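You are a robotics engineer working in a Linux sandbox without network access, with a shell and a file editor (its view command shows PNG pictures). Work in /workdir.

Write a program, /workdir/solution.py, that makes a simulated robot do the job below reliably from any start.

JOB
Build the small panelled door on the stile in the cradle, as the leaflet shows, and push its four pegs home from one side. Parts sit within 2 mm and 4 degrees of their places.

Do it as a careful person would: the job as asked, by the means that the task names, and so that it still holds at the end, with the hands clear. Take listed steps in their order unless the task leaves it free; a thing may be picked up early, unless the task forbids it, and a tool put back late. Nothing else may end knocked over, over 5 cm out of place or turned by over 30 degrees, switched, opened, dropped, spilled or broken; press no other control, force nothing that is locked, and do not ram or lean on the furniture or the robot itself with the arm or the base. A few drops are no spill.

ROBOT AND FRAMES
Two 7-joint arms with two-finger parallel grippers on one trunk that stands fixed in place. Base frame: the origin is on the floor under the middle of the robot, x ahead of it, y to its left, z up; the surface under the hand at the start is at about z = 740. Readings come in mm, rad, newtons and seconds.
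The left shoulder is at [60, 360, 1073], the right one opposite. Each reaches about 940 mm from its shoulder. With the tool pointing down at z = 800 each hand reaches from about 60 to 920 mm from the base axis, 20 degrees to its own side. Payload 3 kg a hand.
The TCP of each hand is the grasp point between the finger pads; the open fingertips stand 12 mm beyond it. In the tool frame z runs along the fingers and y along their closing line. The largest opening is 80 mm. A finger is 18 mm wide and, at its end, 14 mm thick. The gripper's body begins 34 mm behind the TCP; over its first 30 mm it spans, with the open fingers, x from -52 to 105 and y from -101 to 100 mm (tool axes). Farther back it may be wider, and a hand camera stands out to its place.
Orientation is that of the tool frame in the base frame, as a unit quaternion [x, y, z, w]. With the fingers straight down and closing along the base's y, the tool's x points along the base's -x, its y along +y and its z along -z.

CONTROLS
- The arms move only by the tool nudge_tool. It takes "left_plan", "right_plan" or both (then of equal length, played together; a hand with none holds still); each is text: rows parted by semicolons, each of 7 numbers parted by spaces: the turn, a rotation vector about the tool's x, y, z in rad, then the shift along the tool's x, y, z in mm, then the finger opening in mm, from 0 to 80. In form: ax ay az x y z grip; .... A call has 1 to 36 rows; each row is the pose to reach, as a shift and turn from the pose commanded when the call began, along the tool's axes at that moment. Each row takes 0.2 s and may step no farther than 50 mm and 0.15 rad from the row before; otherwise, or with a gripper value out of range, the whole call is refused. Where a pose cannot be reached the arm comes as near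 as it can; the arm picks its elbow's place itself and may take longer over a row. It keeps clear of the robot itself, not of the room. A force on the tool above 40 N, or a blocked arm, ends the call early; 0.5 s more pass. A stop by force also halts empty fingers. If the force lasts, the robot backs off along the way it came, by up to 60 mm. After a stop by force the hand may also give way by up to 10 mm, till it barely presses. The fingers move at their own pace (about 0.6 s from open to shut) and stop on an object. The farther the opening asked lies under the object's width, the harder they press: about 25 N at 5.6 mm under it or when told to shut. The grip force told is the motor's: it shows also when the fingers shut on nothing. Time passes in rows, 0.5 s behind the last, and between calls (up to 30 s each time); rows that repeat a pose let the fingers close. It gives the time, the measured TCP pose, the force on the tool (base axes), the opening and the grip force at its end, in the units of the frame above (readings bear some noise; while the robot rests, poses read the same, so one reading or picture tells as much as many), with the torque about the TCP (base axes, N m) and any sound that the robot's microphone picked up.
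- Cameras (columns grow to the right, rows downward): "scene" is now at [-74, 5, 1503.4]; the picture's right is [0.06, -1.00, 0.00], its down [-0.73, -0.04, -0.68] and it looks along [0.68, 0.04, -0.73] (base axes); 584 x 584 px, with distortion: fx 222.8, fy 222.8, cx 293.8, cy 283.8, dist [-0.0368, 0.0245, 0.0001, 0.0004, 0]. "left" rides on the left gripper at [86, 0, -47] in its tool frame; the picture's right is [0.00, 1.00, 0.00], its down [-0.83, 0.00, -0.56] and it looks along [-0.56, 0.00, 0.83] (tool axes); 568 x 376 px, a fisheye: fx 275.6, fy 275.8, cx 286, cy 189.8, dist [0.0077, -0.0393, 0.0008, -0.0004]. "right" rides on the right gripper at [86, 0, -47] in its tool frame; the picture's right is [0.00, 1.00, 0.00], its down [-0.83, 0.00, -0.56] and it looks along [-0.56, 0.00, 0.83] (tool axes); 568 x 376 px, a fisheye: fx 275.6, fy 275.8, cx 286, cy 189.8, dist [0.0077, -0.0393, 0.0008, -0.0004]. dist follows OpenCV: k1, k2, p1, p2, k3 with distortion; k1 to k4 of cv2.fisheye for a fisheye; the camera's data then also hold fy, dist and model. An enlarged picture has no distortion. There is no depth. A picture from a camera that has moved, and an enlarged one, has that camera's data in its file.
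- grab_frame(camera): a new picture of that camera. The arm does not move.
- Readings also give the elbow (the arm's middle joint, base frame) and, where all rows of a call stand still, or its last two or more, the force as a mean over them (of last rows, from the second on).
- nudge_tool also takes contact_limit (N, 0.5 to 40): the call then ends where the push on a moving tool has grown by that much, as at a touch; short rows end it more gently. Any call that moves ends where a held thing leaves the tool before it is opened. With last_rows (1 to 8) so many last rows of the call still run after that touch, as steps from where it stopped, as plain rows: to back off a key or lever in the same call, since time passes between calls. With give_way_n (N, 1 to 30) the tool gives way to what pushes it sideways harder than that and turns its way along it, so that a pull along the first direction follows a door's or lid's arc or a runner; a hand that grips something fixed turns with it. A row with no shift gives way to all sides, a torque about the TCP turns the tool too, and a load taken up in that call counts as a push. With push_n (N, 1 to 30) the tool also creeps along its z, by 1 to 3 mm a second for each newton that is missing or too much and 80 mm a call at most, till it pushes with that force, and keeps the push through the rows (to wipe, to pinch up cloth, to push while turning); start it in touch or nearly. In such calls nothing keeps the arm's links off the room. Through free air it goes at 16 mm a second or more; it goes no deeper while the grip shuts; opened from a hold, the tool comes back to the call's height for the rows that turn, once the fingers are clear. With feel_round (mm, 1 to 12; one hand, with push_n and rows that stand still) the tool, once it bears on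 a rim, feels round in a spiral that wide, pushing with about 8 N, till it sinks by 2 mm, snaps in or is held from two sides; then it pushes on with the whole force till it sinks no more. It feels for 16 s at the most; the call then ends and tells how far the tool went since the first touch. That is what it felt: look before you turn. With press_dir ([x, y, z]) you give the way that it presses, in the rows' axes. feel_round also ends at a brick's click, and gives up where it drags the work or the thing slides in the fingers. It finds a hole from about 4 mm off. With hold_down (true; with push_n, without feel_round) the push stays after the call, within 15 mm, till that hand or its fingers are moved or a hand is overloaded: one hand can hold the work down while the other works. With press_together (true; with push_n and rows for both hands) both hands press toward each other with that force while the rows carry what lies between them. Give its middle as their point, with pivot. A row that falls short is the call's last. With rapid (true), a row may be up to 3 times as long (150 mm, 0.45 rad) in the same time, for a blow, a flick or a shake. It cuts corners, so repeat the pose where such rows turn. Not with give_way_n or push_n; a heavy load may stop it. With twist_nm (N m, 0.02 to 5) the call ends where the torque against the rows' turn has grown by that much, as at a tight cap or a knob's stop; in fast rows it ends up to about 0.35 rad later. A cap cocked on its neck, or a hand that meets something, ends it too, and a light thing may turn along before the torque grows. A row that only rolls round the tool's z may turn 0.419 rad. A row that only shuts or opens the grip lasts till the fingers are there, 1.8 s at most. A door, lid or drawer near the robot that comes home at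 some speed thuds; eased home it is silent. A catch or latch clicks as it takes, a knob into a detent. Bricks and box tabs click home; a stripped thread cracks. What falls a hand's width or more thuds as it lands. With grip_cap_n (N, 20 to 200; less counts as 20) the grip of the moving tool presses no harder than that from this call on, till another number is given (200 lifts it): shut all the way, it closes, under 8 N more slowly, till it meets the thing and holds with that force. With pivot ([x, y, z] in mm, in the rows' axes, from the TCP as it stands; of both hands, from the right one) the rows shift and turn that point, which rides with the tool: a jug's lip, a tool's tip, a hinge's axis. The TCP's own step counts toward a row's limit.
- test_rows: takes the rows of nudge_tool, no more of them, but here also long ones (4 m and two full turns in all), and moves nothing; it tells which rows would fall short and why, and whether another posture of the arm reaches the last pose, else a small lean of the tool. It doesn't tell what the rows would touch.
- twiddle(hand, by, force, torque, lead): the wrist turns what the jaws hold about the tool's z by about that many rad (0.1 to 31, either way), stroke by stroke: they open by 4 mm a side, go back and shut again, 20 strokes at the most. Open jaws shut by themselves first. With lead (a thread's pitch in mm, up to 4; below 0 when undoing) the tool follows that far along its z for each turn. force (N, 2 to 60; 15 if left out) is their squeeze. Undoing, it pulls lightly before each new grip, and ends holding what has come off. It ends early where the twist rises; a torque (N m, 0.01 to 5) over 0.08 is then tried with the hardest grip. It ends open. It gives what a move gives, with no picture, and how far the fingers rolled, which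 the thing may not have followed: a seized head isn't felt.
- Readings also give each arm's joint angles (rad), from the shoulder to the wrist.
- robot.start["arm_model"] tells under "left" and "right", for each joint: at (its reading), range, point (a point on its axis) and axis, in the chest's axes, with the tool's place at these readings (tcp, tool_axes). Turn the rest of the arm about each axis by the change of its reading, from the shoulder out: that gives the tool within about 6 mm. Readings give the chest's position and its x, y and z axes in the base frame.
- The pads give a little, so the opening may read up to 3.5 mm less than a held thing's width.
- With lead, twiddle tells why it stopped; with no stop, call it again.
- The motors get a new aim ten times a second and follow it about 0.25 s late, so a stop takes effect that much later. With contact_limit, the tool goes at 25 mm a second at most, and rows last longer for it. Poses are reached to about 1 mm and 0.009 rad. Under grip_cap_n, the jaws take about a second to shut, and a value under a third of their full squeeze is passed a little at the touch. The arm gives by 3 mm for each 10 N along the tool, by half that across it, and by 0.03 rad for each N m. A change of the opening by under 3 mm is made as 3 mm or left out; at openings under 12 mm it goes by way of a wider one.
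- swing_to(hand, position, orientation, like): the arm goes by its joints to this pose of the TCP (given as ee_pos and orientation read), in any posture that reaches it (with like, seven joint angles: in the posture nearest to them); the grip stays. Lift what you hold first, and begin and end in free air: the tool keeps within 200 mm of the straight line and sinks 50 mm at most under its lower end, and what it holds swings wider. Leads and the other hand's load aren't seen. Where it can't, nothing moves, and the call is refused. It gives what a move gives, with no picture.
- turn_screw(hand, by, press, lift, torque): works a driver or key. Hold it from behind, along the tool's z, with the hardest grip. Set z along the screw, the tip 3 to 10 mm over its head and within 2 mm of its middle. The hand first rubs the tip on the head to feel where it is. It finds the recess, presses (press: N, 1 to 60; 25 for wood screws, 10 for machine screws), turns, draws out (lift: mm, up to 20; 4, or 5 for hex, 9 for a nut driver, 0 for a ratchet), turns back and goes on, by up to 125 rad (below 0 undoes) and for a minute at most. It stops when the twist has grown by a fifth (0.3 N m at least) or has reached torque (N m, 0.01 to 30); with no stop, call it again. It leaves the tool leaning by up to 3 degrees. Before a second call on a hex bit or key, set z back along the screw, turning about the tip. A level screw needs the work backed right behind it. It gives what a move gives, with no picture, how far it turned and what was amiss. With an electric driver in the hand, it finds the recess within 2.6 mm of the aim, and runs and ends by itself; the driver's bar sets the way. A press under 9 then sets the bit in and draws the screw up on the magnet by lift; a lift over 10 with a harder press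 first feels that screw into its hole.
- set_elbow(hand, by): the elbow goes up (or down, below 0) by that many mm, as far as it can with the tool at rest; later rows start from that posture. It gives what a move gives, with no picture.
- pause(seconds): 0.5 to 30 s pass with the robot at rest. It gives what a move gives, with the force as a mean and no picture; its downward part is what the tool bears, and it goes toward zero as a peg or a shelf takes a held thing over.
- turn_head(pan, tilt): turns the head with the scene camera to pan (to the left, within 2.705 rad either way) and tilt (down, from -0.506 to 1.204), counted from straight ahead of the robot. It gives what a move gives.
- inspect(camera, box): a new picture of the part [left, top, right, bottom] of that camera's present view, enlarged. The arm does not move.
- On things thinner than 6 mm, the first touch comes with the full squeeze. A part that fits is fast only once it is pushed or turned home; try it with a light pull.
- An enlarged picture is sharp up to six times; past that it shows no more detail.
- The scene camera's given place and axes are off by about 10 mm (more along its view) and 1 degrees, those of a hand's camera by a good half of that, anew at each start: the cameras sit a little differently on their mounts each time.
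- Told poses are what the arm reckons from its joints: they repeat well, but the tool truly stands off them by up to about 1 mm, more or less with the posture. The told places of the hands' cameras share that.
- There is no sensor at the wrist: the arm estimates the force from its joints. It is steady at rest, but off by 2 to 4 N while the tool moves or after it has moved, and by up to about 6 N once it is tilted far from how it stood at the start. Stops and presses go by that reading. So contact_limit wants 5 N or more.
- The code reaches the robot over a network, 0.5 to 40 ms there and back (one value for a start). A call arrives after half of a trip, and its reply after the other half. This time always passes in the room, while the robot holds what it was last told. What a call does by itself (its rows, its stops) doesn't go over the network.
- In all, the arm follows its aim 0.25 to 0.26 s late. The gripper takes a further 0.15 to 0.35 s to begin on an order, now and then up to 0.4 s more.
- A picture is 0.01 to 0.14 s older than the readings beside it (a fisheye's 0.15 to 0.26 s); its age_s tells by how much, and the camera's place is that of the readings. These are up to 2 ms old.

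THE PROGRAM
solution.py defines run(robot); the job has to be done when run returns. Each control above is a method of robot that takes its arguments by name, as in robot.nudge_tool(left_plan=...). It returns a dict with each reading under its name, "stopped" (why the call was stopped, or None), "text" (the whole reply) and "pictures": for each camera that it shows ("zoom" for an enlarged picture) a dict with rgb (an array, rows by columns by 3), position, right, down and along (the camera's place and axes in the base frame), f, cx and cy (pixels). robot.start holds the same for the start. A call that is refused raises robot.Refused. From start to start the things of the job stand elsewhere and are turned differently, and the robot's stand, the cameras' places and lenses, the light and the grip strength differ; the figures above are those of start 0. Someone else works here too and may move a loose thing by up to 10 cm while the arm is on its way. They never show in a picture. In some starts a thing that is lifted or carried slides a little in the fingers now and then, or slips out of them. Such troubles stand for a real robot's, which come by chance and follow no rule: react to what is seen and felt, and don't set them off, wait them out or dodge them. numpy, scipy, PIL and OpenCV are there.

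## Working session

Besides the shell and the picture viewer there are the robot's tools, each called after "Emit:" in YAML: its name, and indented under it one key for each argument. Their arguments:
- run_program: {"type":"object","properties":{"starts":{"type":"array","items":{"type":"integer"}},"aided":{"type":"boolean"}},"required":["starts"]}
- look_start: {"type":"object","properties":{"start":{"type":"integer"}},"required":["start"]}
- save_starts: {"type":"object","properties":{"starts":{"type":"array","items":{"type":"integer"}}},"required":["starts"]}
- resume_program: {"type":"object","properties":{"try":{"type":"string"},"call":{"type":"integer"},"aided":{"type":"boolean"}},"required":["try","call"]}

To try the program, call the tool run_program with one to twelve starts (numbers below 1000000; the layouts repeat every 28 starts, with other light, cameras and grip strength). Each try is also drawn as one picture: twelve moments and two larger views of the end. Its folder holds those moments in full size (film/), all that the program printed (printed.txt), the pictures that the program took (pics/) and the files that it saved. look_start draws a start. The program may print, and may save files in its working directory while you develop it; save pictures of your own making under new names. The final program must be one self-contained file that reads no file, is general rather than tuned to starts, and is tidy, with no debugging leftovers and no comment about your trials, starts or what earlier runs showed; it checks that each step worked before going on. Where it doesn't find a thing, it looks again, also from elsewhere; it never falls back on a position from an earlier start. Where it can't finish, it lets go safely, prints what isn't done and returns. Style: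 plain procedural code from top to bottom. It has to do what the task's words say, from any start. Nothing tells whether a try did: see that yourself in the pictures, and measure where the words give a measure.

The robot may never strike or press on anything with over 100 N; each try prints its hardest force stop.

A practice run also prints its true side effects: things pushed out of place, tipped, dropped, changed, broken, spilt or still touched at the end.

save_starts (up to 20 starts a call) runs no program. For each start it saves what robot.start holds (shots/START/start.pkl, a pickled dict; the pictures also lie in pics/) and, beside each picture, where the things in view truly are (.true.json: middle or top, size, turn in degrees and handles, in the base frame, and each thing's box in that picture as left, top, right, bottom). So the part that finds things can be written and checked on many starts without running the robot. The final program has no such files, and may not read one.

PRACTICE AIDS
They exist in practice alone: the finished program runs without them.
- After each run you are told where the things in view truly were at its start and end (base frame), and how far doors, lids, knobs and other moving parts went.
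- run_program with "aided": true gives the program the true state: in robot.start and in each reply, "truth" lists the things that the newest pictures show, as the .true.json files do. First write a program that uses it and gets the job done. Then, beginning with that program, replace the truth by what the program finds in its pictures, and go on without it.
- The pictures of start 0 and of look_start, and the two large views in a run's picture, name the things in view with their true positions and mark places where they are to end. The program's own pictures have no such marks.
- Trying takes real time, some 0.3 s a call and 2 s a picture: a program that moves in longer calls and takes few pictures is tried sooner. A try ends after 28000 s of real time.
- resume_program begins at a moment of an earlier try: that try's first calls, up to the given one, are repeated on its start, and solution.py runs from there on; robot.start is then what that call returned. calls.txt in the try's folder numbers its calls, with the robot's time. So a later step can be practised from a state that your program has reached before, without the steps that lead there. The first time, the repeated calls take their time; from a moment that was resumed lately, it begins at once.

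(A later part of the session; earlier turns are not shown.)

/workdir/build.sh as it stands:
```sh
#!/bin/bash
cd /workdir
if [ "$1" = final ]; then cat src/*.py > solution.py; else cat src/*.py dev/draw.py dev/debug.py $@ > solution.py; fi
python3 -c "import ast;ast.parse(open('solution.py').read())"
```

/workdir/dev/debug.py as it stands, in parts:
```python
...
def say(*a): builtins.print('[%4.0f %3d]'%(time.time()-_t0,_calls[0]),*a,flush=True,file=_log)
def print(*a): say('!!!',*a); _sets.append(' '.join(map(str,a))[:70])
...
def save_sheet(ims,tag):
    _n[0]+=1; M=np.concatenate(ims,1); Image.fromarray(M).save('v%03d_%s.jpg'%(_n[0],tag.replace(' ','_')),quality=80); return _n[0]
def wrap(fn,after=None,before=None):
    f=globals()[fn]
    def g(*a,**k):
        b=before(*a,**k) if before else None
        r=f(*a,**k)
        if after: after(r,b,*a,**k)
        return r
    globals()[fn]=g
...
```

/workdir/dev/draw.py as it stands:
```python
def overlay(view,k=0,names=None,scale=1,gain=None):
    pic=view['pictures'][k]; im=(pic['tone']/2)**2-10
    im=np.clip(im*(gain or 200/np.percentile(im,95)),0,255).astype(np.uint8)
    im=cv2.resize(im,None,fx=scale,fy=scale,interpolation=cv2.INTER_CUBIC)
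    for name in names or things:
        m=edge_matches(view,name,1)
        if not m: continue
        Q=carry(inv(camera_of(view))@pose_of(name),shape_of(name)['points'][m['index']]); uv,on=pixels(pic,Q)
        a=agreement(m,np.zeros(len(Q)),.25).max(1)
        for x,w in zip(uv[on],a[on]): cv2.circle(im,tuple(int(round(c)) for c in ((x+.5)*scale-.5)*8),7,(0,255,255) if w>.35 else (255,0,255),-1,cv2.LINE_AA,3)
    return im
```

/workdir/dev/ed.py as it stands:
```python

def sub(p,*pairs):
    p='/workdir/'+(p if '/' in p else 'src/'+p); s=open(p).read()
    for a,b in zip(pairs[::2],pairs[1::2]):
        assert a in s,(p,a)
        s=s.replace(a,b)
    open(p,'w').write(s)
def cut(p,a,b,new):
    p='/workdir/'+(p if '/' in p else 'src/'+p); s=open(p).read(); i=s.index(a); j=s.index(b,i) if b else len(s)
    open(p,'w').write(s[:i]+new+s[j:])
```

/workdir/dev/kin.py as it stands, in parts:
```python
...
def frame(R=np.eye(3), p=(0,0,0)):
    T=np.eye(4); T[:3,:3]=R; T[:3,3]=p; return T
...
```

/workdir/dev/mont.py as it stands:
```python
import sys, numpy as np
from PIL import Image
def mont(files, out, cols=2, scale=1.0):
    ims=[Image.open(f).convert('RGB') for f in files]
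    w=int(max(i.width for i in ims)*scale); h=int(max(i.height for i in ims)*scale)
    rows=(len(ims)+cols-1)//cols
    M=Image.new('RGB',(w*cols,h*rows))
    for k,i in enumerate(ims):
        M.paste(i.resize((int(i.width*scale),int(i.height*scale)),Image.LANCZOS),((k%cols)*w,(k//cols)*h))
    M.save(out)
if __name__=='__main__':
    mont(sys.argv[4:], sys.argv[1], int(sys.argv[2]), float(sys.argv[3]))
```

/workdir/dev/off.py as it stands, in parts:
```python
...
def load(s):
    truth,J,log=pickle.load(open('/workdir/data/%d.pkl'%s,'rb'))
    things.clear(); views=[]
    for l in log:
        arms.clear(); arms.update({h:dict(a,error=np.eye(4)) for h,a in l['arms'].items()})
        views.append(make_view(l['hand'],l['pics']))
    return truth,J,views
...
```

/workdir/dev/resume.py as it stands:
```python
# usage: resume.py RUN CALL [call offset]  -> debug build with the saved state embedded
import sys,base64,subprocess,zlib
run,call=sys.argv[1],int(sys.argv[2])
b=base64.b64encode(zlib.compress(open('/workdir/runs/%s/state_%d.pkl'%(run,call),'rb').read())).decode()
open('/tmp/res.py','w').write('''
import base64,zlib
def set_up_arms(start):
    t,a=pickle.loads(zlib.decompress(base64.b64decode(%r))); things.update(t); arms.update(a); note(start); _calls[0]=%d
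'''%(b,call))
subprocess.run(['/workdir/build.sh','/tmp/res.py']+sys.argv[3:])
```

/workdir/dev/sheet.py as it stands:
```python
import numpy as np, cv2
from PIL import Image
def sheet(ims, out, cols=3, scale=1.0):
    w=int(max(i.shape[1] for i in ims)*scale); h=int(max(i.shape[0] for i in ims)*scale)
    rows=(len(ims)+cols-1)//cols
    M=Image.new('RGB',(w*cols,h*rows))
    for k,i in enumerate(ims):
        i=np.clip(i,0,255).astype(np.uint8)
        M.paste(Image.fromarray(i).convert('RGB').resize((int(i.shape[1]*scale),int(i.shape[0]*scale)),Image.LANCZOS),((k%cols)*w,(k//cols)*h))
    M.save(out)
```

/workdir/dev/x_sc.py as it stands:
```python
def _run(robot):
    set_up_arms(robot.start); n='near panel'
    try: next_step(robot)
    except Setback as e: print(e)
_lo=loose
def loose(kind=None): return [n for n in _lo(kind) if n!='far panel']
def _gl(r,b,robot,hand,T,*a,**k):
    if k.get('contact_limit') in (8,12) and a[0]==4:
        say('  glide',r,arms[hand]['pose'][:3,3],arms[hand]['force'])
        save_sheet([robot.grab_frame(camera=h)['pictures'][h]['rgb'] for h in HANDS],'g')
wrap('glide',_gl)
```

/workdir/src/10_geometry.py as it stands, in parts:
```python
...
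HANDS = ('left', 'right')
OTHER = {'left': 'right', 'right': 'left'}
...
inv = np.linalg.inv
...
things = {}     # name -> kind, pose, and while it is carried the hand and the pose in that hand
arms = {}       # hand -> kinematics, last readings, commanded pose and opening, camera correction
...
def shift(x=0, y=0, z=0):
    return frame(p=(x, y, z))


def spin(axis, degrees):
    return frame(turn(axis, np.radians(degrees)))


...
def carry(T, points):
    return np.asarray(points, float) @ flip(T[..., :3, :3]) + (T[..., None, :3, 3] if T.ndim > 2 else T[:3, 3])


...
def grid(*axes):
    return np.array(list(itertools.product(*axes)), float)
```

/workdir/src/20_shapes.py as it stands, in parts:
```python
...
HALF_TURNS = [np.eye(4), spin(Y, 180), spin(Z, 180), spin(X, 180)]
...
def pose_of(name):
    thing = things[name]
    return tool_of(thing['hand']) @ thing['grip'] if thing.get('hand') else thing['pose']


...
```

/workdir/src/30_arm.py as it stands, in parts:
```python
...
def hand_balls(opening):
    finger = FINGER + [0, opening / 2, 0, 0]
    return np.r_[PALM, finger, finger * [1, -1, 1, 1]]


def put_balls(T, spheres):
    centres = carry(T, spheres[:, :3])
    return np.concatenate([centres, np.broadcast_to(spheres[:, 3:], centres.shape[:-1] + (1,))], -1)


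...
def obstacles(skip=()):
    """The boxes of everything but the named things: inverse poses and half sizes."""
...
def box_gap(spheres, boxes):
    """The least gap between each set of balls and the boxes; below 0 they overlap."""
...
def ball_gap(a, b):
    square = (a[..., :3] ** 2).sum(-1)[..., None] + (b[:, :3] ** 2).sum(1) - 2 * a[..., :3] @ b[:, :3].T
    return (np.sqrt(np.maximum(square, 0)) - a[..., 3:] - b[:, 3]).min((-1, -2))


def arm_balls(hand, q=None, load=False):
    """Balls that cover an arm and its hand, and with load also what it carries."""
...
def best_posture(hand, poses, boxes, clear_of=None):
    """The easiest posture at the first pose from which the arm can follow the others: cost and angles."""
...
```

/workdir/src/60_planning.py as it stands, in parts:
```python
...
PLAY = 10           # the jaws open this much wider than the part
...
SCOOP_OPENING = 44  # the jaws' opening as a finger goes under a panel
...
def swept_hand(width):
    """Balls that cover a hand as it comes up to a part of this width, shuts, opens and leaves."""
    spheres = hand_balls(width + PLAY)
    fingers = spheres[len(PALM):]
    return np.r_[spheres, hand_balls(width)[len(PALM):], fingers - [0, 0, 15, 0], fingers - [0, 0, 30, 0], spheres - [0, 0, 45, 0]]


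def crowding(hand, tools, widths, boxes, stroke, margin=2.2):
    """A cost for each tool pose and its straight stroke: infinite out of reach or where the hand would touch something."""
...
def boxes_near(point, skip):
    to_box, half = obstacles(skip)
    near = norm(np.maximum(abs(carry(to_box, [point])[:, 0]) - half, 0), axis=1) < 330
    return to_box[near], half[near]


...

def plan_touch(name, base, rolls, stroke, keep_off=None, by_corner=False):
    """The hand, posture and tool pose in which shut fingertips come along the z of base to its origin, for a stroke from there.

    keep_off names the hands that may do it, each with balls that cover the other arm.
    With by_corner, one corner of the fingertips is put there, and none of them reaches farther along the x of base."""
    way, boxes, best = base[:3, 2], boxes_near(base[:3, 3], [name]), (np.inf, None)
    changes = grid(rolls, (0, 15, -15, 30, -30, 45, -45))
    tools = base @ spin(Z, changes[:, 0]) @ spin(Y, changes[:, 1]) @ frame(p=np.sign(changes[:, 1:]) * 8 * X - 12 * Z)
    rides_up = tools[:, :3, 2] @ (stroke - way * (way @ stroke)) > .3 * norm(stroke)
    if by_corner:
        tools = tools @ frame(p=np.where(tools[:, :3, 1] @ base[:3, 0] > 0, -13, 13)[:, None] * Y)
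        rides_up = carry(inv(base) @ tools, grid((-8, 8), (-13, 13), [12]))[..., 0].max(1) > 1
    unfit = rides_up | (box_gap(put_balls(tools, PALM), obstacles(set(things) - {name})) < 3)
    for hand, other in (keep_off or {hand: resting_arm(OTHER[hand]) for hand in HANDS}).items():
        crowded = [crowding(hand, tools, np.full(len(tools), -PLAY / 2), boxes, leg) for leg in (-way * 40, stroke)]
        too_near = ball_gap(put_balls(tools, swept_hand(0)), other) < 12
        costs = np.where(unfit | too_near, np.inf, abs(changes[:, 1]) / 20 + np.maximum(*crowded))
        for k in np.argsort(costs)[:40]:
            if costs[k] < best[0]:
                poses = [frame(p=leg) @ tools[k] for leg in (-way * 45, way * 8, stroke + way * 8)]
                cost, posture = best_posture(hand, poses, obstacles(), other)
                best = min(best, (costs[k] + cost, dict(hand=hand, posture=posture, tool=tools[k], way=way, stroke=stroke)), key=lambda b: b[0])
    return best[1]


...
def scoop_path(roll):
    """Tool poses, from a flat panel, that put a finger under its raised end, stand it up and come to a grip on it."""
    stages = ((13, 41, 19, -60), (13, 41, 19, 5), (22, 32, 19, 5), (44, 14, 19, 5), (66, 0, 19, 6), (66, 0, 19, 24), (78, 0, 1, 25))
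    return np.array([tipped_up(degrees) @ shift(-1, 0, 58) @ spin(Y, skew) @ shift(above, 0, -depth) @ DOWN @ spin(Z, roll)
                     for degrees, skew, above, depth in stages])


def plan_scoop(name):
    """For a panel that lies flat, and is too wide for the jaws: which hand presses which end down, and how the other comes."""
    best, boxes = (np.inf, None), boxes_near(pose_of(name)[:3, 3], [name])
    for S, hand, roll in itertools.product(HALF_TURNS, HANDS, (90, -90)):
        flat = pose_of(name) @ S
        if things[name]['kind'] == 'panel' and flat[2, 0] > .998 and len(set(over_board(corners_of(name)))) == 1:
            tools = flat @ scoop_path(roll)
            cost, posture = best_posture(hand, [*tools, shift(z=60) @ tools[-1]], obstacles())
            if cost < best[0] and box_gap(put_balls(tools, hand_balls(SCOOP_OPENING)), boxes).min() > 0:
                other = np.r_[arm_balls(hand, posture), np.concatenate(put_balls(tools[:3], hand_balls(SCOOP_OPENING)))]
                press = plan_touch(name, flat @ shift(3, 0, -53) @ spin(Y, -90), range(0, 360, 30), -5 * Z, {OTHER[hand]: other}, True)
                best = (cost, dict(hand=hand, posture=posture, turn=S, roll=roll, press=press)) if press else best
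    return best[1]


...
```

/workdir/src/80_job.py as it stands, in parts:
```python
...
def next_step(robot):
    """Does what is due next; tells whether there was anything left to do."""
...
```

```bash
cd /workdir && cat dev/off.py dev/t22.py; cat src/55_finding.py | sed -n 1,236p
```

```text
import sys,glob,pickle,time
sys.path.insert(0,'/workdir/dev')
from sheet import sheet
for _f in sorted(glob.glob('/workdir/src/*.py')): exec(compile(open(_f).read(),_f,'exec'))
exec(open('/workdir/dev/draw.py').read())
np.set_printoptions(precision=2,suppress=True,linewidth=170)
def load(s):
    truth,J,log=pickle.load(open('/workdir/data/%d.pkl'%s,'rb'))
    things.clear(); views=[]
    for l in log:
        arms.clear(); arms.update({h:dict(a,error=np.eye(4)) for h,a in l['arms'].items()})
        views.append(make_view(l['hand'],l['pics']))
    return truth,J,views
import json
from PIL import Image
def shots_of(run):
    return sorted(glob.glob('/workdir/runs/%s/pics/*zoom.png'%run),key=lambda f:int(f.split('/')[-1].split('_')[0]))
def read_shot(f):
    d=json.load(open(f[:-3]+'json')); d['rgb']=np.array(Image.open(f).convert('RGB')); return d
def snap(run,k,key='refits'):
    r=pickle.load(open('/workdir/runs/%s/%s.pkl'%(run,key),'rb'))[k]; arms.update(r['arms']); things.clear(); things.update(r['things']); F=shots_of(run)
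    return r,[dict(v,pictures=make_view(v['hand'],[read_shot(F[i]) for i in v['shots']])['pictures']) for v in r['views']]
def show(ims,cols,scale=1,out='/tmp/m.jpg'):
    ims=[cv2.resize(i,None,fx=scale,fy=scale,interpolation=cv2.INTER_AREA) for i in ims]; ims+=[0*ims[0]]*(-len(ims)%cols)
    Image.fromarray(np.concatenate([np.concatenate(ims[k:k+cols],1) for k in range(0,len(ims),cols)])).save(out,quality=88)
exec(open('/workdir/dev/off.py').read())
from multiprocessing import Pool
ST={'stile':('046_start27/state_624','top stile'),'panel':('046_start27/state_520',None),'end rail':('046_start27/state_407',None),'peg':('046_start27/state_788',None)}
def one(a):
    kind,seed=a; rng=np.random.default_rng(seed)
    things.clear(); t,ar=pickle.load(open('/workdir/runs/%s.pkl'%ST[kind][0],'rb')); things.update(t); arms.update(ar)
    name=loose(kind)[0]; J=pose_of('jig')
    while 1:
        p=carry(J,(rng.uniform(-350,0),rng.uniform(-300,300)*(.6 if kind=='stile' else 1),0))
        R=spin(Z,rng.normal(0,25)+180*rng.integers(2) if kind=='stile' else rng.uniform(0,360))@spin(Y,0 if kind=='peg' else rng.choice([-90,90]))
        h={'peg':6.5,'panel':7}.get(kind,11)
        T=frame(p=p+(h+12*bool(over_board(p)))*Z)@R
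        set_pose(name,T)
        if depth_inside(carry(T,shape_of(name)['skin']),obstacles([name]))<1.5: break
    goals = [goal_for(joint, short) for joint in JOINTS for short in SHORT.get(kind, [0]) if JOINTS[joint][0] == kind and joint not in fitted() and entered(goal_for(joint, short), 2)]
    t0=time.time(); aside=resting_places(name) if kind=='peg' else []
    r='pick' if plan_pick(name,ways_in(name,goals))[1] else 'scoop' if plan_scoop(name) else 'aside' if aside and plan_pick(name,ways_in(name,aside))[1] else 'shove' if plan_shove(name,goals+aside[:12]) else 'NONE'
    return kind,r,np.round(carry(inv(J),T[:3,3])).tolist(),round(np.degrees(np.arctan2(*T[:2,1][::-1]))),round(time.time()-t0)
if __name__=='__main__':
    with Pool(2) as P: R=P.map(one,[(k,s) for k in sys.argv[2:] for s in range(int(sys.argv[1]))],1)
    for k in sys.argv[2:]:
        print(k,{w:sum(r[:2]==(k,w) for r in R) for w in ('pick','scoop','aside','shove','NONE')},'max t',max(r[4] for r in R if r[0]==k)); print('  ',[r[2:4] for r in R if r[:2]==(k,'NONE')])
# ---------------------------------------------------------------- finding the jig and loose parts

BENCH = 740
FOUND = (.58, .52)  # how well a part must suit the pictures to count as found, in a first and a second search
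SEEN = .38          # and to count as seen where it was expected
ON_THE_JIG = {'stile': ('stile', shift(z=56)), 'top stile': ('stile', shift(-118, 10, 32) @ UPSIDE_DOWN),
              'near panel': ('panel', shift(30, -290, 71.5)), 'far panel': ('panel', shift(105, -290, 71.5)),
              **{'peg %d' % (k + 1): ('peg', shift(-70.5, -235 - 40 * k, 52) @ spin(Y, -3)) for k in range(4)}}


def tints(view, points, screens):
    """How green and how warm the view shows each point, and whether it shows it past the robot and the screens."""
    C, picture = camera_of(view), view['pictures'][0]
    uv, on = pixels(picture, carry(inv(C), points))
    on[on] = in_sight(points[on], C[:3, 3], view['robot'], {name: pose_of(name) for name in screens})
    r, g, b = picture['tone'][tuple(np.int32(uv * on[:, None] + .5).T[::-1])].T
    return on * (g - r) / (g + r), on * (r - b) / (r + b), on


def find_board(views):
    """The rough pose of the green board, or None."""
    xs, ys = np.arange(300, 1300, 4.), np.arange(-1000, 1000, 4.)
    points = grid(xs, ys, [BENCH + 12])
    green, _, shown = np.swapaxes([tints(view, points, ()) for view in views], 0, 1)
    green = np.float32(np.clip(green, -.04, .04).sum(0) / np.maximum(shown.sum(0), 1)).reshape(len(xs), len(ys))
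    around = grid(np.arange(-320, 321, 4.), np.arange(-500, 501, 4.), [0])
    best, board = .015, None
    for R in turn(Z, np.radians(np.arange(-20, 21))):
        outside = (abs(around @ R)[:, :2] - (170, 430)).max(1).reshape(161, 251)
        rim = np.float32(-np.sign(outside) * (abs(outside) < 24))
        scores = cv2.matchTemplate(green, rim * 2 / abs(rim).sum(), cv2.TM_CCORR)
        if scores.max() > best:
            i, j = np.unravel_index(scores.argmax(), scores.shape)
            best, board = scores.max(), frame(R, (xs[i] + 320, ys[j] + 500, BENCH))
    return board


def place_view(view, mm, degrees):
    """Sets the view's slack so that it suits the things, from far off."""
    C = camera_of(view)
    about = C @ shift(z=min(500, (C[2, 3] - BENCH - 20) / max(-C[2, 2], .3)))
    step = best_twist(gather([view], standing(), 2.5 * mm, [about]), spread_of(mm, degrees))
    view['slack'] = untwist(twist(view['slack']) @ inv(C) @ about @ inv(twist(step)) @ inv(about) @ C)


def calibrate(views):
    """Finds how the cameras sit on their mounts and where the jig stands; tells whether all views agree."""
    for mm in (14, 5, 9, 3):
        for view in views:
            view['slack'] = np.zeros(6)
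            place_view(view, mm, 1)
            place_view(view, mm / 3, .7)
            adjust([view], width=1.5, slack=(30, 3))
        scores = np.array([support([view], 'jig').mean() for view in views])
        good = [view for view, score in zip(views, scores) if score > .72 * scores.max()]
        for width in (1.5, 1.5, 1):
            adjust(good, [list(things)], width=width, spread=((15, 15, .5), (.03, .03, 2)), slack=(.5, .13), lenses=(6, .6))
        if mm < 10 and min(support([view], 'jig').mean() for view in views) > .5:
            return True
    return False


def learn_board_colour(views):
    """Notes for each camera how warm a colour must be to count as wood."""
    points = carry(pose_of('jig'), grid(range(-160, 161, 20), range(-420, 421, 20), [12.5]))
    for hand in HANDS:
        _, warm, shown = np.swapaxes([tints(view, points, standing()) for view in views if view['hand'] == hand], 0, 1)
        arms[hand]['wood'] = np.median(warm[shown > 0]) + .055


def wooden(views, shape, poses):
    """From 0 to 1 for each pose: how surely the pictures show wood where the shape's body would be."""
    middle, half = shape['boxes'][0]
    points = carry(poses, middle + half * grid(*[(-.7, 0, .7)] * 3)).reshape(-1, 3)
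    _, warm, shown = np.swapaxes([tints(view, points, standing()) for view in views], 0, 1)
    wood = warm > [[arms[view['hand']]['wood']] for view in views]
    wood, shown = (marks.reshape(len(views), len(poses), -1).mean((0, 2)) for marks in (wood, shown))
    return np.minimum(1, 1.25 * wood / (shown + .08))


def edge_map(picture):
    """Edge strength by direction, in 12 steps of the half circle, spread over a few pixels."""
    if 'edges' not in picture:
        gx, gy = (cv2.Sobel(picture['tone'], -1, *order) / 4 for order in ((1, 0), (0, 1)))
        a, b = (cv2.GaussianBlur(m.sum(2), (0, 0), .8) for m in (gx * gx - gy * gy, 2 * gx * gy))
        slope, angle = np.hypot(a, b) ** .5, np.arctan2(b, a) / 2
        rows, columns = np.float32(np.indices(slope.shape))
        beside = [cv2.remap(slope, columns + k * np.cos(angle), rows + k * np.sin(angle), cv2.INTER_LINEAR) for k in (-1, 1)]
        ridge = (slope >= np.maximum(*beside)) * slope ** 2 / (slope ** 2 + (1.5 * picture['grain']) ** 2)
        layers = [ridge * np.clip(1.7 - 1.2 * abs((angle * 12 / np.pi - k + 6) % 12 - 6), 0, 1) for k in range(12)]
        picture['edges'] = np.uint8([np.minimum(255, 960 * cv2.GaussianBlur(np.float32(m), (0, 0), 1.5)) for m in layers])
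    return picture['edges']


def edge_votes(view, points, ways):
    """How strong an edge the view's first picture has at each point along its way, and whether it shows the point."""
    picture, to_camera = view['pictures'][0], np.float32(inv(camera_of(view)))
    Q = np.float32(points) @ to_camera[:3, :3].T + to_camera[:3, 3]
    D = np.float32(ways) @ to_camera[:3, :3].T
    uv, on = pixels(picture, Q)
    uv = np.int32(uv + .5) * on[..., None]
    angle = np.arctan2(Q[..., 2] * D[..., 0] - Q[..., 0] * D[..., 2], Q[..., 1] * D[..., 2] - Q[..., 2] * D[..., 1])
    return edge_map(picture)[np.int32(np.rint(angle * 12 / np.pi)) % 12, uv[..., 1], uv[..., 0]] * on / np.float32(255), on


def straight_edges(views, centre, radius, shortest):
    """Pairs of points: straight edges above the bench that several views agree on, best first."""
    heights = BENCH + grid(*[np.r_[0:100:2., 100:180:3.]] * 2)
    rise, low = np.ptp(heights, axis=1), heights.max(1) < BENCH + 100
    found = []
    for view in views:
        C, picture = camera_of(view), view['pictures'][0]
        grey = np.uint8(cv2.normalize(picture['tone'][..., 0], None, 0, 255, cv2.NORM_MINMAX))
        lines = cv2.createLineSegmentDetector(cv2.LSD_REFINE_STD, .8, .6, 1.2).detect(grey)[0]
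        for line in () if lines is None else lines.reshape(-1, 2, 2):
            rays = np.c_[(line - picture['centre']) / picture['f'], [1, 1]] @ C[:3, :3].T
            ends = C[:3, 3] + rays * ((heights - C[2, 3]) / np.minimum(rays[:, 2], -.01))[..., None]
            length = norm(ends[:, 1] - ends[:, 0], axis=1)
            ends = ends[(length > shortest) & (length < 10 * shortest) & (low | (length < 1.6 * rise))
                        & (norm(ends.mean(1)[:, :2] - centre[:2], axis=1) < radius)]
            if len(ends):
                ways = ends[:, 1:] - ends[:, :1]
                points = ends[:, :1] + ways * np.linspace(0, 1, 9)[:, None]
                votes = np.mean([edge_votes(other, points, ways)[0].mean(1) for other in views if other is not view], 0)
                a, b = ends[votes.argmax()]
                found.append((votes.max() * min(norm(b - a), 80) ** .5 * min(a[2] + b[2] - 2 * BENCH, 28), np.array([a, b])))
    return [ends for _, ends in sorted(found, key=lambda f: -f[0])]


def likeness(views, shape, poses, count):
    """A quick measure of how well the shape at each pose suits the pictures."""
    some = np.random.default_rng(0).permutation(len(shape['points']))[:count]
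    points, ways = carry(poses, shape['points'][some]), shape['ways'][some] @ flip(poses[:, :3, :3])
    total, number = 0, 0
    for view in views:
        eye = rotate(flip(poses[:, :3, :3]), camera_of(view)[:3, 3] - poses[:, :3, 3])
        shown = FACING[id(shape)][:, some][(eye @ AROUND.T).argmax(1)]
        total = total + (edge_votes(view, points, ways)[0] * shown).sum(1)
        number = number + shown.sum(1)
    return total / np.maximum(number, 1) - (carry(poses, shape['corners'])[..., 2].min(1) < BENCH - 4)


AROUND = unit(np.random.default_rng(0).normal(size=(160, 3)))
FACING = {id(shape): np.array([facing(shape, 400 * way) for way in AROUND]) for kind, shape in SHAPES.items() if kind != 'jig'}


def poses_along(ends, shape):
    """Poses of a shape that lay one of the long edges of its main block on the given edge."""
    half, way = shape['boxes'][0, 1], unit(ends[1] - ends[0])
    side = unit(np.cross((.01, .02, 1), way))
    axes = np.roll(np.eye(3), half.argmax() + 1, axis=1)
    play = max(0, half.max() - norm(ends[1] - ends[0]) / 2) + 3
    rolls = frame(np.c_[side, np.cross(way, side), way], ends.mean(0)) @ spin(Z, np.arange(0, 360, 12))
    corners = frame(p=grid([(axes @ half)[0]], (axes @ half)[1] * np.array([-1, 1]), np.arange(-play, play + 1, 3.5)))
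    return (rolls[:, None] @ corners @ frame(axes)).reshape(-1, 4, 4)


def depth_inside(points, boxes):
    return -box_gap(np.concatenate([points, 0 * points[..., :1]], -1), boxes)


def clashes(shape, poses, boxes):
    """Whether more than a corner of the shape would lie inside the boxes."""
    return (depth_inside(carry(poses, .8 * shape['skin'][::3])[..., None, :], boxes) > 1).mean(-1) > .13


def same_place(A, B, mm):
    return min(norm(carry(A @ S, 20 * np.eye(3)) - carry(B, 20 * np.eye(3)), axis=1).max() for S in HALF_TURNS) < mm


def over_board(points):
    return (abs(carry(inv(pose_of('jig')), points)[..., :2]) < (170, 430)).all(-1)


def guess_peg(views, centre, radius):
    """Rough poses of a peg that lies on the board or the bench: at the spots that are redder than what is round them."""
    span = np.arange(-radius, radius, 3.)
    points = grid(span + centre[0], span + centre[1], [BENCH + 6.5])
    points[:, 2] += 12 * over_board(points)
    green, _, shown = np.swapaxes([tints(view, points, standing()) for view in views], 0, 1)
    red = np.where(shown.sum(0) > 1, (1 - shown - green).min(0), -.04).reshape(len(span), -1)
    spots = cv2.blur(cv2.morphologyEx(np.float32(red), cv2.MORPH_TOPHAT, np.ones((7, 7))), (3, 3))
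    poses = (frame(p=points[np.argsort(-spots.ravel())[:60]])[:, None] @ spin(Z, np.arange(0, 360, 12))).reshape(-1, 4, 4)
    return list(poses[np.argsort(-likeness(views, SHAPES['peg'], poses, 1000))[:100]])


def guess_poses(views, shape, centre, radius):
    """Rough poses at which a part of this shape may lie, best first."""
    if shape is SHAPES['peg']:
        return guess_peg(views, centre, radius)
    boxes, tried, found = obstacles(), [], []
    for ends in straight_edges(views, centre, radius, .4 * shape['boxes'][0, 1].max()):
        known = depth_inside(ends[:, None], boxes).min() > -2.5
        if known or len(tried) > 60 or any(norm(np.cross(ends - a, unit(b - a)), axis=1).max() < 1.5 for a, b in tried):
            continue
        tried.append(ends)
        poses = poses_along(ends, shape)
        poses = poses[np.argsort(-likeness(views, shape, poses, 90))[:30]]
        scores = likeness(views, shape, poses, 500) * wooden(views, shape, poses) - clashes(shape, poses, boxes)
        found.append((scores.max(), poses[scores.argmax()]))
    return [T for score, T in sorted(found, key=lambda f: -f[0]) if score > .15]


def pick_out(views, name, kind, guesses, needed):
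    """Fits a part from the first few guesses that are free of known things and keeps the best; tells how well it suits."""
    shape, boxes, tried, found = SHAPES[kind], obstacles(), [], [(0, None)]
    for T in guesses:
        if len(tried) > (5 if max(f[0] for f in found) > needed else 20):
            break
        if not clashes(shape, T, boxes) and not any(same_place(T, t, 5) for t in tried):
            tried.append(T)
            step = climb(lambda tries, _: likeness(views, shape, T @ twist(tries), 300), spread_of(2.5, 4), 6, 120)
            things[name] = dict(kind=kind, pose=T @ twist(step))
            search(views, [name], 3, 4)
            search(views, [name], 1.5, 2)
            adjust(views, [[name]], [], slack=None)
            votes, thing = support(views, name), things.pop(name)
            likely = wooden(views, shape, thing['pose'][None])[0] * (not clashes(shape, thing['pose'], boxes))
            found.append((likely * votes.sum() / (len(votes) + 100), thing))
    score, thing = max(found, key=lambda f: f[0])
    if score > needed:
        things[name] = thing
    return score


def rail_evidence(views, name):
    """Votes for a middle rail, for an end rail, and for an end rail with its groove the other way."""
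    thing, votes = things[name], []
    for kind, S in (('middle rail', np.eye(4)), ('end rail', np.eye(4)), ('end rail', spin(Z, 180))):
        key = 'grip' if thing.get('hand') else 'pose'
        things[name] = {**thing, 'kind': kind, key: thing[key] @ S}
        votes.append((support(views, name) - .45).sum())
    things[name] = thing
    return np.array(votes)
```

```bash
cd /workdir && cat > dev/t30.py <<'E'
exec(open('/workdir/dev/off.py').read())
t,ar=pickle.load(open('/workdir/runs/059_start71/state_537.pkl','rb')); things.update(t); arms.update(ar)
name='near panel'
boxes=boxes_near(pose_of(name)[:3, 3], [name])
for S, hand, roll in itertools.product(HALF_TURNS, HANDS, (90, -90)):
    flat = pose_of(name) @ S
    if flat[2,0]>.998:
        tools = flat @ scoop_path(roll)
        cost, posture = best_posture(hand, [*tools, shift(z=60) @ tools[-1]], obstacles())
        print(flat[:3,2],hand,roll,cost,box_gap(put_balls(tools, hand_balls(SCOOP_OPENING)), boxes))
        if np.isfinite(cost):
            print(np.c_[tools[:,:3,3],tools[:,:3,2]])
            other = np.r_[arm_balls(hand, posture), np.concatenate(put_balls(tools[:3], hand_balls(SCOOP_OPENING)))]
            base=flat @ shift(3, 0, -53) @ spin(Y, -90); way=base[:3,2]; stroke=-5*Z; h=OTHER[hand]
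            changes = grid(range(0,360,15), (0, 15, -15, 30, -30, 45, -45,60,-60))
            tl = base @ spin(Z, changes[:, 0]) @ spin(Y, changes[:, 1]) @ frame(p=np.sign(changes[:, 1:]) * 8 * X - 12 * Z)
            tl = tl @ frame(p=np.where(tl[:, :3, 1] @ base[:3, 0] > 0, -13, 13)[:, None] * Y)
            ru = carry(inv(base) @ tl, grid((-8, 8), (-13, 13), [12]))[..., 0].max(1)
            near=ball_gap(put_balls(tl, swept_hand(0)), other)
            cr=[crowding(h, tl, np.full(len(tl), -PLAY / 2), boxes, leg) for leg in (-way * 40, stroke)]
            for k in range(len(tl)):
                if ru[k]<1 and near[k]>0: print('   ',changes[k],tl[k,:3,2],round(near[k]),cr[0][k],cr[1][k],best_posture(h,[tl[k]],obstacles(),other)[0])
E
python3 dev/t30.py
```

```text
[1.   0.   0.01] left 90 inf [25.17 -3.2  13.72 58.25 82.23 65.73 68.67]
[1.   0.   0.01] left -90 inf [25.17 -3.2  13.72 58.25 82.23 65.73 68.67]
[1.   0.   0.01] right 90 0.21405231967797336 [25.17 -3.2  13.72 58.25 82.23 65.73 68.67]
[[ 570.13 -227.37  827.59   -0.58    0.     -0.81]
 [ 532.35 -227.16  774.69   -0.58    0.     -0.81]
 [ 526.53 -227.29  791.61   -0.58    0.     -0.81]
 [ 501.47 -227.62  826.18   -0.52    0.     -0.85]
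 [ 464.19 -227.89  846.63   -0.4     0.     -0.92]
 [ 457.   -227.81  830.13   -0.4     0.     -0.92]
 [ 455.17 -227.79  827.03   -0.2     0.01   -0.98]]
    [90. 45.] [ 0.01 -0.7  -0.71] 10 0.0 0.0 0.05417699652109145
    [ 90. -45.] [ 0.    0.71 -0.7 ] 10 inf inf inf
    [90. 60.] [ 0.01 -0.86 -0.51] 20 inf inf 0.05918464822461124
    [ 90. -60.] [ 0.    0.87 -0.49] 18 inf inf inf
    [105.  60.] [-0.22 -0.83 -0.51] 5 inf inf 0.0716168695925914
    [270.  45.] [ 0.    0.71 -0.7 ] 10 inf inf inf
    [270. -45.] [ 0.01 -0.7  -0.71] 10 inf inf 0.05426034107794035
    [270.  60.] [ 0.    0.87 -0.49] 18 inf inf inf
    [270. -60.] [ 0.01 -0.86 -0.51] 23 inf inf 0.059151785591482986
    [285. -60.] [-0.22 -0.83 -0.51] 5 inf inf 0.07665092163232207
[1.   0.   0.01] right -90 0.3481396774694348 [25.17 -3.2  13.72 58.25 82.23 65.73 68.67]
[[ 570.13 -227.37  827.59   -0.58    0.     -0.81]
 [ 532.35 -227.16  774.69   -0.58    0.     -0.81]
 [ 526.53 -227.29  791.61   -0.58    0.     -0.81]
 [ 501.47 -227.62  826.18   -0.52    0.     -0.85]
 [ 464.19 -227.89  846.63   -0.4     0.     -0.92]
 [ 457.   -227.81  830.13   -0.4     0.     -0.92]
 [ 455.17 -227.79  827.03   -0.2     0.01   -0.98]]
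    [ 75. -60.] [-0.22  0.84 -0.5 ] 5 inf inf inf
    [90. 45.] [ 0.01 -0.7  -0.71] 10 0.0 0.0 0.05417699652109145
    [ 90. -45.] [ 0.    0.71 -0.7 ] 10 inf inf inf
    [90. 60.] [ 0.01 -0.86 -0.51] 18 inf inf 0.05918464822461124
    [ 90. -60.] [ 0.    0.87 -0.49] 23 inf inf inf
    [255.  60.] [-0.22  0.84 -0.5 ] 5 inf inf inf
    [270.  45.] [ 0.    0.71 -0.7 ] 10 inf inf inf
    [270. -45.] [ 0.01 -0.7  -0.71] 10 inf inf 0.05426034107794035
    [270.  60.] [ 0.    0.87 -0.49] 20 inf inf inf
    [270. -60.] [ 0.01 -0.86 -0.51] 18 inf inf 0.059151785591482986
[-1.   -0.   -0.01] left 90 0.08631137689195803 [56.51  4.24 21.25 57.78 82.31 65.93 68.84]
[[ 421.96 -227.91  826.38    0.59    0.01   -0.8 ]
 [ 460.59 -227.42  774.11    0.59    0.01   -0.8 ]
 [ 466.13 -227.51  791.12    0.59    0.01   -0.8 ]
 [ 490.64 -227.66  826.1     0.54    0.01   -0.84]
 [ 527.58 -227.66  847.14    0.41    0.01   -0.91]
 [ 535.03 -227.52  830.76    0.41    0.01   -0.91]
 [ 536.91 -227.49  827.69    0.22    0.01   -0.98]]
    [90. 45.] [ 0.    0.71 -0.7 ] 10 0.0 0.0 0.00039697003212389926
    [ 90. -45.] [ 0.01 -0.7  -0.71] 10 inf inf inf
    [90. 60.] [ 0.    0.87 -0.49] 20 inf inf 0.0010064859429094926
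    [ 90. -60.] [ 0.01 -0.86 -0.51] 18 inf inf inf
    [105.  60.] [ 0.23  0.84 -0.49] 5 inf inf 0.033632672125861345
    [270.  45.] [ 0.01 -0.7  -0.71] 10 0.0 0.0 inf
    [270. -45.] [ 0.    0.71 -0.7 ] 10 inf inf 0.0016401473016061747
    [270.  60.] [ 0.01 -0.86 -0.51] 18 0.8297456868489584 inf inf
    [270. -60.] [ 0.    0.87 -0.49] 23 inf inf 0.005816765311438284
    [285. -60.] [ 0.23  0.84 -0.49] 5 inf inf 0.00274107399095118
[-1.   -0.   -0.01] left -90 0.5139716912649336 [56.51  4.24 21.25 57.78 82.31 65.93 68.84]
[[ 421.96 -227.91  826.38    0.59    0.01   -0.8 ]
 [ 460.59 -227.42  774.11    0.59    0.01   -0.8 ]
 [ 466.13 -227.51  791.12    0.59    0.01   -0.8 ]
 [ 490.64 -227.66  826.1     0.54    0.01   -0.84]
 [ 527.58 -227.66  847.14    0.41    0.01   -0.91]
 [ 535.03 -227.52  830.76    0.41    0.01   -0.91]
 [ 536.91 -227.49  827.69    0.22    0.01   -0.98]]
    [ 75. -60.] [ 0.23 -0.83 -0.5 ] 5 inf inf inf
    [90. 45.] [ 0.    0.71 -0.7 ] 10 0.0 0.0 0.00039697003212389926
    [ 90. -45.] [ 0.01 -0.7  -0.71] 10 inf inf inf
    [90. 60.] [ 0.    0.87 -0.49] 18 inf inf 0.0010064859429094926
    [ 90. -60.] [ 0.01 -0.86 -0.51] 23 inf inf inf
    [255.  60.] [ 0.23 -0.83 -0.5 ] 5 0.8576489257812501 inf inf
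    [270.  45.] [ 0.01 -0.7  -0.71] 10 0.0 0.0 inf
    [270. -45.] [ 0.    0.71 -0.7 ] 10 inf inf 0.0016401473016061747
    [270.  60.] [ 0.01 -0.86 -0.51] 20 0.8297456868489584 inf inf
    [270. -60.] [ 0.    0.87 -0.49] 18 inf inf 0.005816765311438284
[-1.   -0.   -0.01] right 90 0.9016872520950034 [56.51  4.24 21.25 57.78 82.31 65.93 68.84]
[[ 421.96 -227.91  826.38    0.59    0.01   -0.8 ]
 [ 460.59 -227.42  774.11    0.59    0.01   -0.8 ]
 [ 466.13 -227.51  791.12    0.59    0.01   -0.8 ]
 [ 490.64 -227.66  826.1     0.54    0.01   -0.84]
 [ 527.58 -227.66  847.14    0.41    0.01   -0.91]
 [ 535.03 -227.52  830.76    0.41    0.01   -0.91]
 [ 536.91 -227.49  827.69    0.22    0.01   -0.98]]
    [90. 45.] [ 0.    0.71 -0.7 ] 10 inf inf inf
    [ 90. -45.] [ 0.01 -0.7  -0.71] 10 inf inf 1.27753819470205
    [90. 60.] [ 0.    0.87 -0.49] 20 inf inf inf
    [ 90. -60.] [ 0.01 -0.86 -0.51] 18 inf inf 0.06474785194325887
    [105.  60.] [ 0.23  0.84 -0.49] 5 inf inf inf
    [270.  45.] [ 0.01 -0.7  -0.71] 10 0.0 0.0 inf
    [270. -45.] [ 0.    0.71 -0.7 ] 10 inf inf inf
    [270.  60.] [ 0.01 -0.86 -0.51] 18 0.8297456868489584 inf 0.05982673103311425
    [270. -60.] [ 0.    0.87 -0.49] 23 inf inf inf
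    [285. -60.] [ 0.23  0.84 -0.49] 5 inf inf inf
[-1.   -0.   -0.01] right -90 0.5977359759147229 [56.51  4.24 21.25 57.78 82.31 65.93 68.84]
[[ 421.96 -227.91  826.38    0.59    0.01   -0.8 ]
 [ 460.59 -227.42  774.11    0.59    0.01   -0.8 ]
 [ 466.13 -227.51  791.12    0.59    0.01   -0.8 ]
 [ 490.64 -227.66  826.1     0.54    0.01   -0.84]
 [ 527.58 -227.66  847.14    0.41    0.01   -0.91]
 [ 535.03 -227.52  830.76    0.41    0.01   -0.91]
 [ 536.91 -227.49  827.69    0.22    0.01   -0.98]]
    [ 75. -60.] [ 0.23 -0.83 -0.5 ] 5 inf inf 0.052944258367194595
    [90. 45.] [ 0.    0.71 -0.7 ] 10 inf inf inf
    [ 90. -45.] [ 0.01 -0.7  -0.71] 10 inf inf 0.054456402636140454
    [90. 60.] [ 0.    0.87 -0.49] 18 inf inf inf
    [ 90. -60.] [ 0.01 -0.86 -0.51] 23 inf inf 0.06474785194325887
    [255.  60.] [ 0.23 -0.83 -0.5 ] 5 0.8576489257812501 inf 0.05282160373391652
    [270.  45.] [ 0.01 -0.7  -0.71] 10 0.0 0.0 0.05436324782921155
    [270. -45.] [ 0.    0.71 -0.7 ] 10 inf inf inf
    [270.  60.] [ 0.01 -0.86 -0.51] 20 0.8297456868489584 inf 0.05982673103311425
    [270. -60.] [ 0.    0.87 -0.49] 18 inf inf inf
```

```bash
cd /workdir && python3 - <<'E'
exec(open('/workdir/dev/ed.py').read())
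sub('60_planning.py',', by_corner=False):','):',
'''other arm.
    With by_corner, one corner of the fingertips is put there, and none of them reaches farther along the x of base."""''','other arm."""',
'''    if by_corner:
        tools = tools @ frame(p=np.where(tools[:, :3, 1] @ base[:3, 0] > 0, -13, 13)[:, None] * Y)
        rides_up = carry(inv(base) @ tools, grid((-8, 8), (-13, 13), [12]))[..., 0].max(1) > 1
''','',
"flat @ shift(3, 0, -53) @ spin(Y, -90), range(0, 360, 30), -5 * Z, {OTHER[hand]: other}, True)","flat @ shift(3, 0, -66) @ spin(Y, -90), (90, -90), -5 * Z, {OTHER[hand]: other})",
"swept_hand(0)), other) < 12","swept_hand(0)), other) < 8")
E
python3 dev/resume.py 059_start71 537 dev/x_sc.py && echo ok
```

```text
ok
```

Emit:
resume_program:
  try: "059_start71"
  call: 537

```text
start 71: the program ran to its end; ended at 827 s after 44 calls; force stops 0; side effects: none; picture: runs/062_start71/film.png
truly, at the start (base frame, mm): end rail middle [772.0, 462.0, 763.0], turned 11.0 degrees; end rail middle [858.0, 316.0, 763.0], turned -160.0 degrees; middle rail middle [764.0, 262.0, 763.0], turned -24.0 degrees; raised panel middle [820.0, -210.0, 812.0], turned -90.0 degrees; raised panel middle [895.0, -210.0, 812.0], turned -90.0 degrees; grooved stile middle [672.0, 90.0, 772.0], turned -90.0 degrees; door peg middle [723.0, -155.0, 792.0], turned -90.0 degrees; door peg middle [723.0, -195.0, 792.0], turned -90.0 degrees; door peg middle [723.0, -235.0, 792.0], turned -90.0 degrees; door peg middle [723.0, -275.0, 792.0], turned -90.0 degrees; grooved stile middle [790.0, 80.0, 796.0], turned -90.0 degrees; door jig board middle [790.0, 80.0, 772.0], turned -90.0 degrees
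truly, at the end (base frame, mm): end rail middle [790.0, 206.0, 868.0], turned -90.0 degrees; end rail middle [790.0, -46.0, 868.0], turned 90.0 degrees; raised panel middle [510.0, -226.0, 747.0], turned -90.0 degrees; raised panel middle [895.0, -210.0, 812.0], turned -90.0 degrees; grooved stile middle [672.0, 90.0, 772.0], turned -90.0 degrees; door peg middle [723.0, -155.0, 792.0], turned -92.0 degrees; door peg middle [723.0, -195.0, 792.0], turned -91.0 degrees; door peg middle [723.0, -236.0, 792.0], turned -90.0 degrees; door peg middle [723.0, -275.0, 792.0], turned -90.0 degrees; grooved stile middle [790.0, 80.0, 796.0], turned -90.0 degrees; door jig board middle [790.0, 80.0, 772.0], turned -90.0 degrees
fitted 3 proud [0.0, 0.1, 0.2] ['the near panel slipped out of the jaws'] 1
```

```bash
cd /workdir && cat runs/062_start71/log.txt; ls runs/062_start71
```

```text
[   0 537] --- step
[   1 537] scoop near panel left 90 [ 496.69 -227.11  746.84] [-1. -0.] [ 0.    0.71 -0.7 ]
[   1 538]  gap right 0.0
[   7 544]  refit v1 near panel score 0.60 n [424] moved [-0.1 -0.1 -0.   0.2  0.  -0.5] at [ 496.6 -227.   746.7] views [0.57] [1.8]
[  10 546]  push right asked 16.0 went 9.8 limit 11 False F [-1.  -0.8  6.5]
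[  17 552]  refit v2 near panel score 0.67 n [526] moved [-0.   0.  -0.1  0.2 -0.3 -0.1] at [ 499.3 -226.9  755.3] views [0.6] [3.9]
[  18 553]   glide True [ 419.8 -225.3  828.1] [-1.4 -0.8  0. ]
[  22 556]   glide True [ 458.3 -225.6  775.2] [-0.6  0.  -0.6]
[  24 559]   glide True [ 462.8 -225.5  791.7] [-1.7 -0.7 -2.2]
[  31 565]   glide True [ 488.  -224.7  827.5] [-0.2 -1.5 -0.2]
[  34 568]   glide True [ 526.  -224.   847.6] [-1.  -0.6  0.5]
[  36 571]   glide True [ 533.2 -224.3  831.8] [-1.1 -0.2 -0.6]
[  38 574]   glide True [ 534.2 -224.5  829.7] [ 0.5 -0.2  0.1]
[  41 577]  gap left 0.0
[  44 581] !!! the near panel slipped out of the jaws
[  44 581] end; robot time 42
calls.txt
film
film.png
finds.pkl
log.txt
pics
printed.txt
refits.pkl
solution.py
state_537.pkl
v001_near_panel.jpg
v002_near_panel.jpg
v003_g.jpg
v004_g.jpg
v005_g.jpg
v006_g.jpg
v007_g.jpg
v008_g.jpg
v009_g.jpg
```

```bash
cd /workdir && python3 dev/mont.py /tmp/m.jpg 2 0.6 runs/062_start71/v00[3-8]_g.jpg
```

```text
(no output)
```

View /tmp/m.jpg

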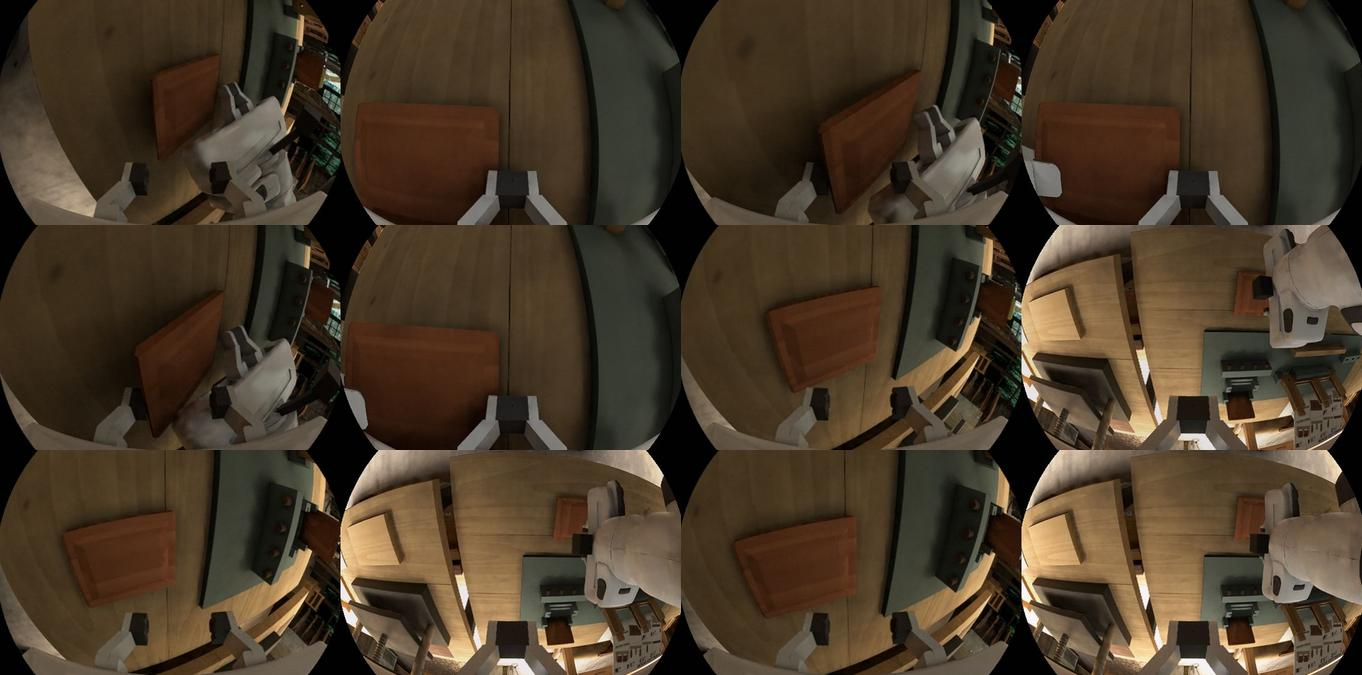

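```bash
cd /workdir && cat > dev/x_sc.py <<'E'
def _run(robot):
    set_up_arms(robot.start); n='near panel'
    try: next_step(robot)
    except Setback as e: print(e)
_lo=loose
def loose(kind=None): return [n for n in _lo(kind) if n!='far panel']
_on=[0]
def _gl(r,b,robot,hand,T,*a,**k):
    if k.get('contact_limit') in (8,12) and a[0]==4: _on[0]+=1
    if _on[0]>1:
        say('  glide',hand,r,arms[hand]['pose'][:3,3],arms[hand]['force']); robot.pause(seconds=.5)
        save_sheet([robot.inspect(camera='left',box=[160,126,410,376])['pictures']['zoom']['rgb']],'g')
wrap('glide',_gl)
E
python3 dev/resume.py 059_start71 537 dev/x_sc.py && echo ok
```

```text
ok
```

Emit:
resume_program:
  try: "059_start71"
  call: 537

```text
start 71: the program ran to its end; ended at 836 s after 46 calls; force stops 0; side effects: none; picture: runs/063_start71/film.png
truly, at the start (base frame, mm): end rail middle [772.0, 462.0, 763.0], turned 11.0 degrees; end rail middle [858.0, 316.0, 763.0], turned -160.0 degrees; middle rail middle [764.0, 262.0, 763.0], turned -24.0 degrees; raised panel middle [820.0, -210.0, 812.0], turned -90.0 degrees; raised panel middle [895.0, -210.0, 812.0], turned -90.0 degrees; grooved stile middle [672.0, 90.0, 772.0], turned -90.0 degrees; door peg middle [723.0, -155.0, 792.0], turned -90.0 degrees; door peg middle [723.0, -195.0, 792.0], turned -90.0 degrees; door peg middle [723.0, -235.0, 792.0], turned -90.0 degrees; door peg middle [723.0, -275.0, 792.0], turned -90.0 degrees; grooved stile middle [790.0, 80.0, 796.0], turned -90.0 degrees; door jig board middle [790.0, 80.0, 772.0], turned -90.0 degrees
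truly, at the end (base frame, mm): end rail middle [790.0, 206.0, 868.0], turned -90.0 degrees; end rail middle [790.0, -46.0, 868.0], turned 90.0 degrees; middle rail middle [790.0, 80.0, 868.0], turned -89.0 degrees; raised panel middle [508.0, -226.0, 747.0], turned -90.0 degrees; raised panel middle [895.0, -210.0, 812.0], turned -90.0 degrees; grooved stile middle [672.0, 90.0, 772.0], turned -90.0 degrees; door peg middle [723.0, -155.0, 792.0], turned -92.0 degrees; door peg middle [723.0, -195.0, 792.0], turned -91.0 degrees; door peg middle [723.0, -236.0, 792.0], turned -90.0 degrees; door peg middle [723.0, -275.0, 792.0], turned -90.0 degrees; grooved stile middle [790.0, 80.0, 796.0], turned -90.0 degrees; door jig board middle [790.0, 80.0, 772.0], turned -90.0 degrees
fitted 3 proud [0.0, 0.1, 0.2] ['the near panel slipped out of the jaws'] 1
```

```bash
cd /workdir && cat runs/063_start71/log.txt | cut -c1-150; python3 dev/mont.py /tmp/m.jpg 4 0.65 runs/063_start71/v00[3-6]_g.jpg
```

```text
[   0 537] --- step
[   1 537] scoop near panel left 90 [ 496.69 -227.11  746.84] [-1. -0.] [ 0.    0.71 -0.7 ]
[   1 538]  gap right 0.0
[   7 544]  refit v1 near panel score 0.61 n [425] moved [ 0.  -0.1 -0.1  0.3  0.1 -0.5] at [ 496.6 -227.   746.8] views [0.58] [1.7]
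[  10 546]  push right asked 16.0 went 10.6 limit 11 False F [-2.  -0.6  5.8]
[  18 552]  refit v2 near panel score 0.65 n [526] moved [ 0.3  0.3  4.5  0.2 -0.6 -0.3] at [ 494.9 -226.7  756.7] views [0.58] [2.2]
[  23 554]   glide left True [ 457.1 -225.7  773.9] [-0.2  0.3  0.4]
[  26 557]   glide left True [ 462.8 -225.   790.5] [-1.5 -0.9 -1.7]
[  29 560]   glide right True [ 561.5 -277.5  814. ] [-2.5  1.2  3.8]
[  34 565]   glide left True [ 487.2 -224.7  825.5] [-0.7 -0.3  0.5]
[  36 568]   glide left True [ 524.1 -224.5  845.7] [-1.5 -1.6 -1. ]
[  38 571]   glide left True [ 532.1 -224.8  829.7] [-1.5 -0.3 -1. ]
[  40 574]   glide left True [ 532.9 -224.7  827. ] [-0.5 -0.1 -0.9]
[  42 577]  gap left 0.0
[  43 578]   glide left True [ 533.4 -224.5  886.4] [-0.7 -0.3  0. ]
[  46 583] !!! the near panel slipped out of the jaws
[  46 583] end; robot time 44
```

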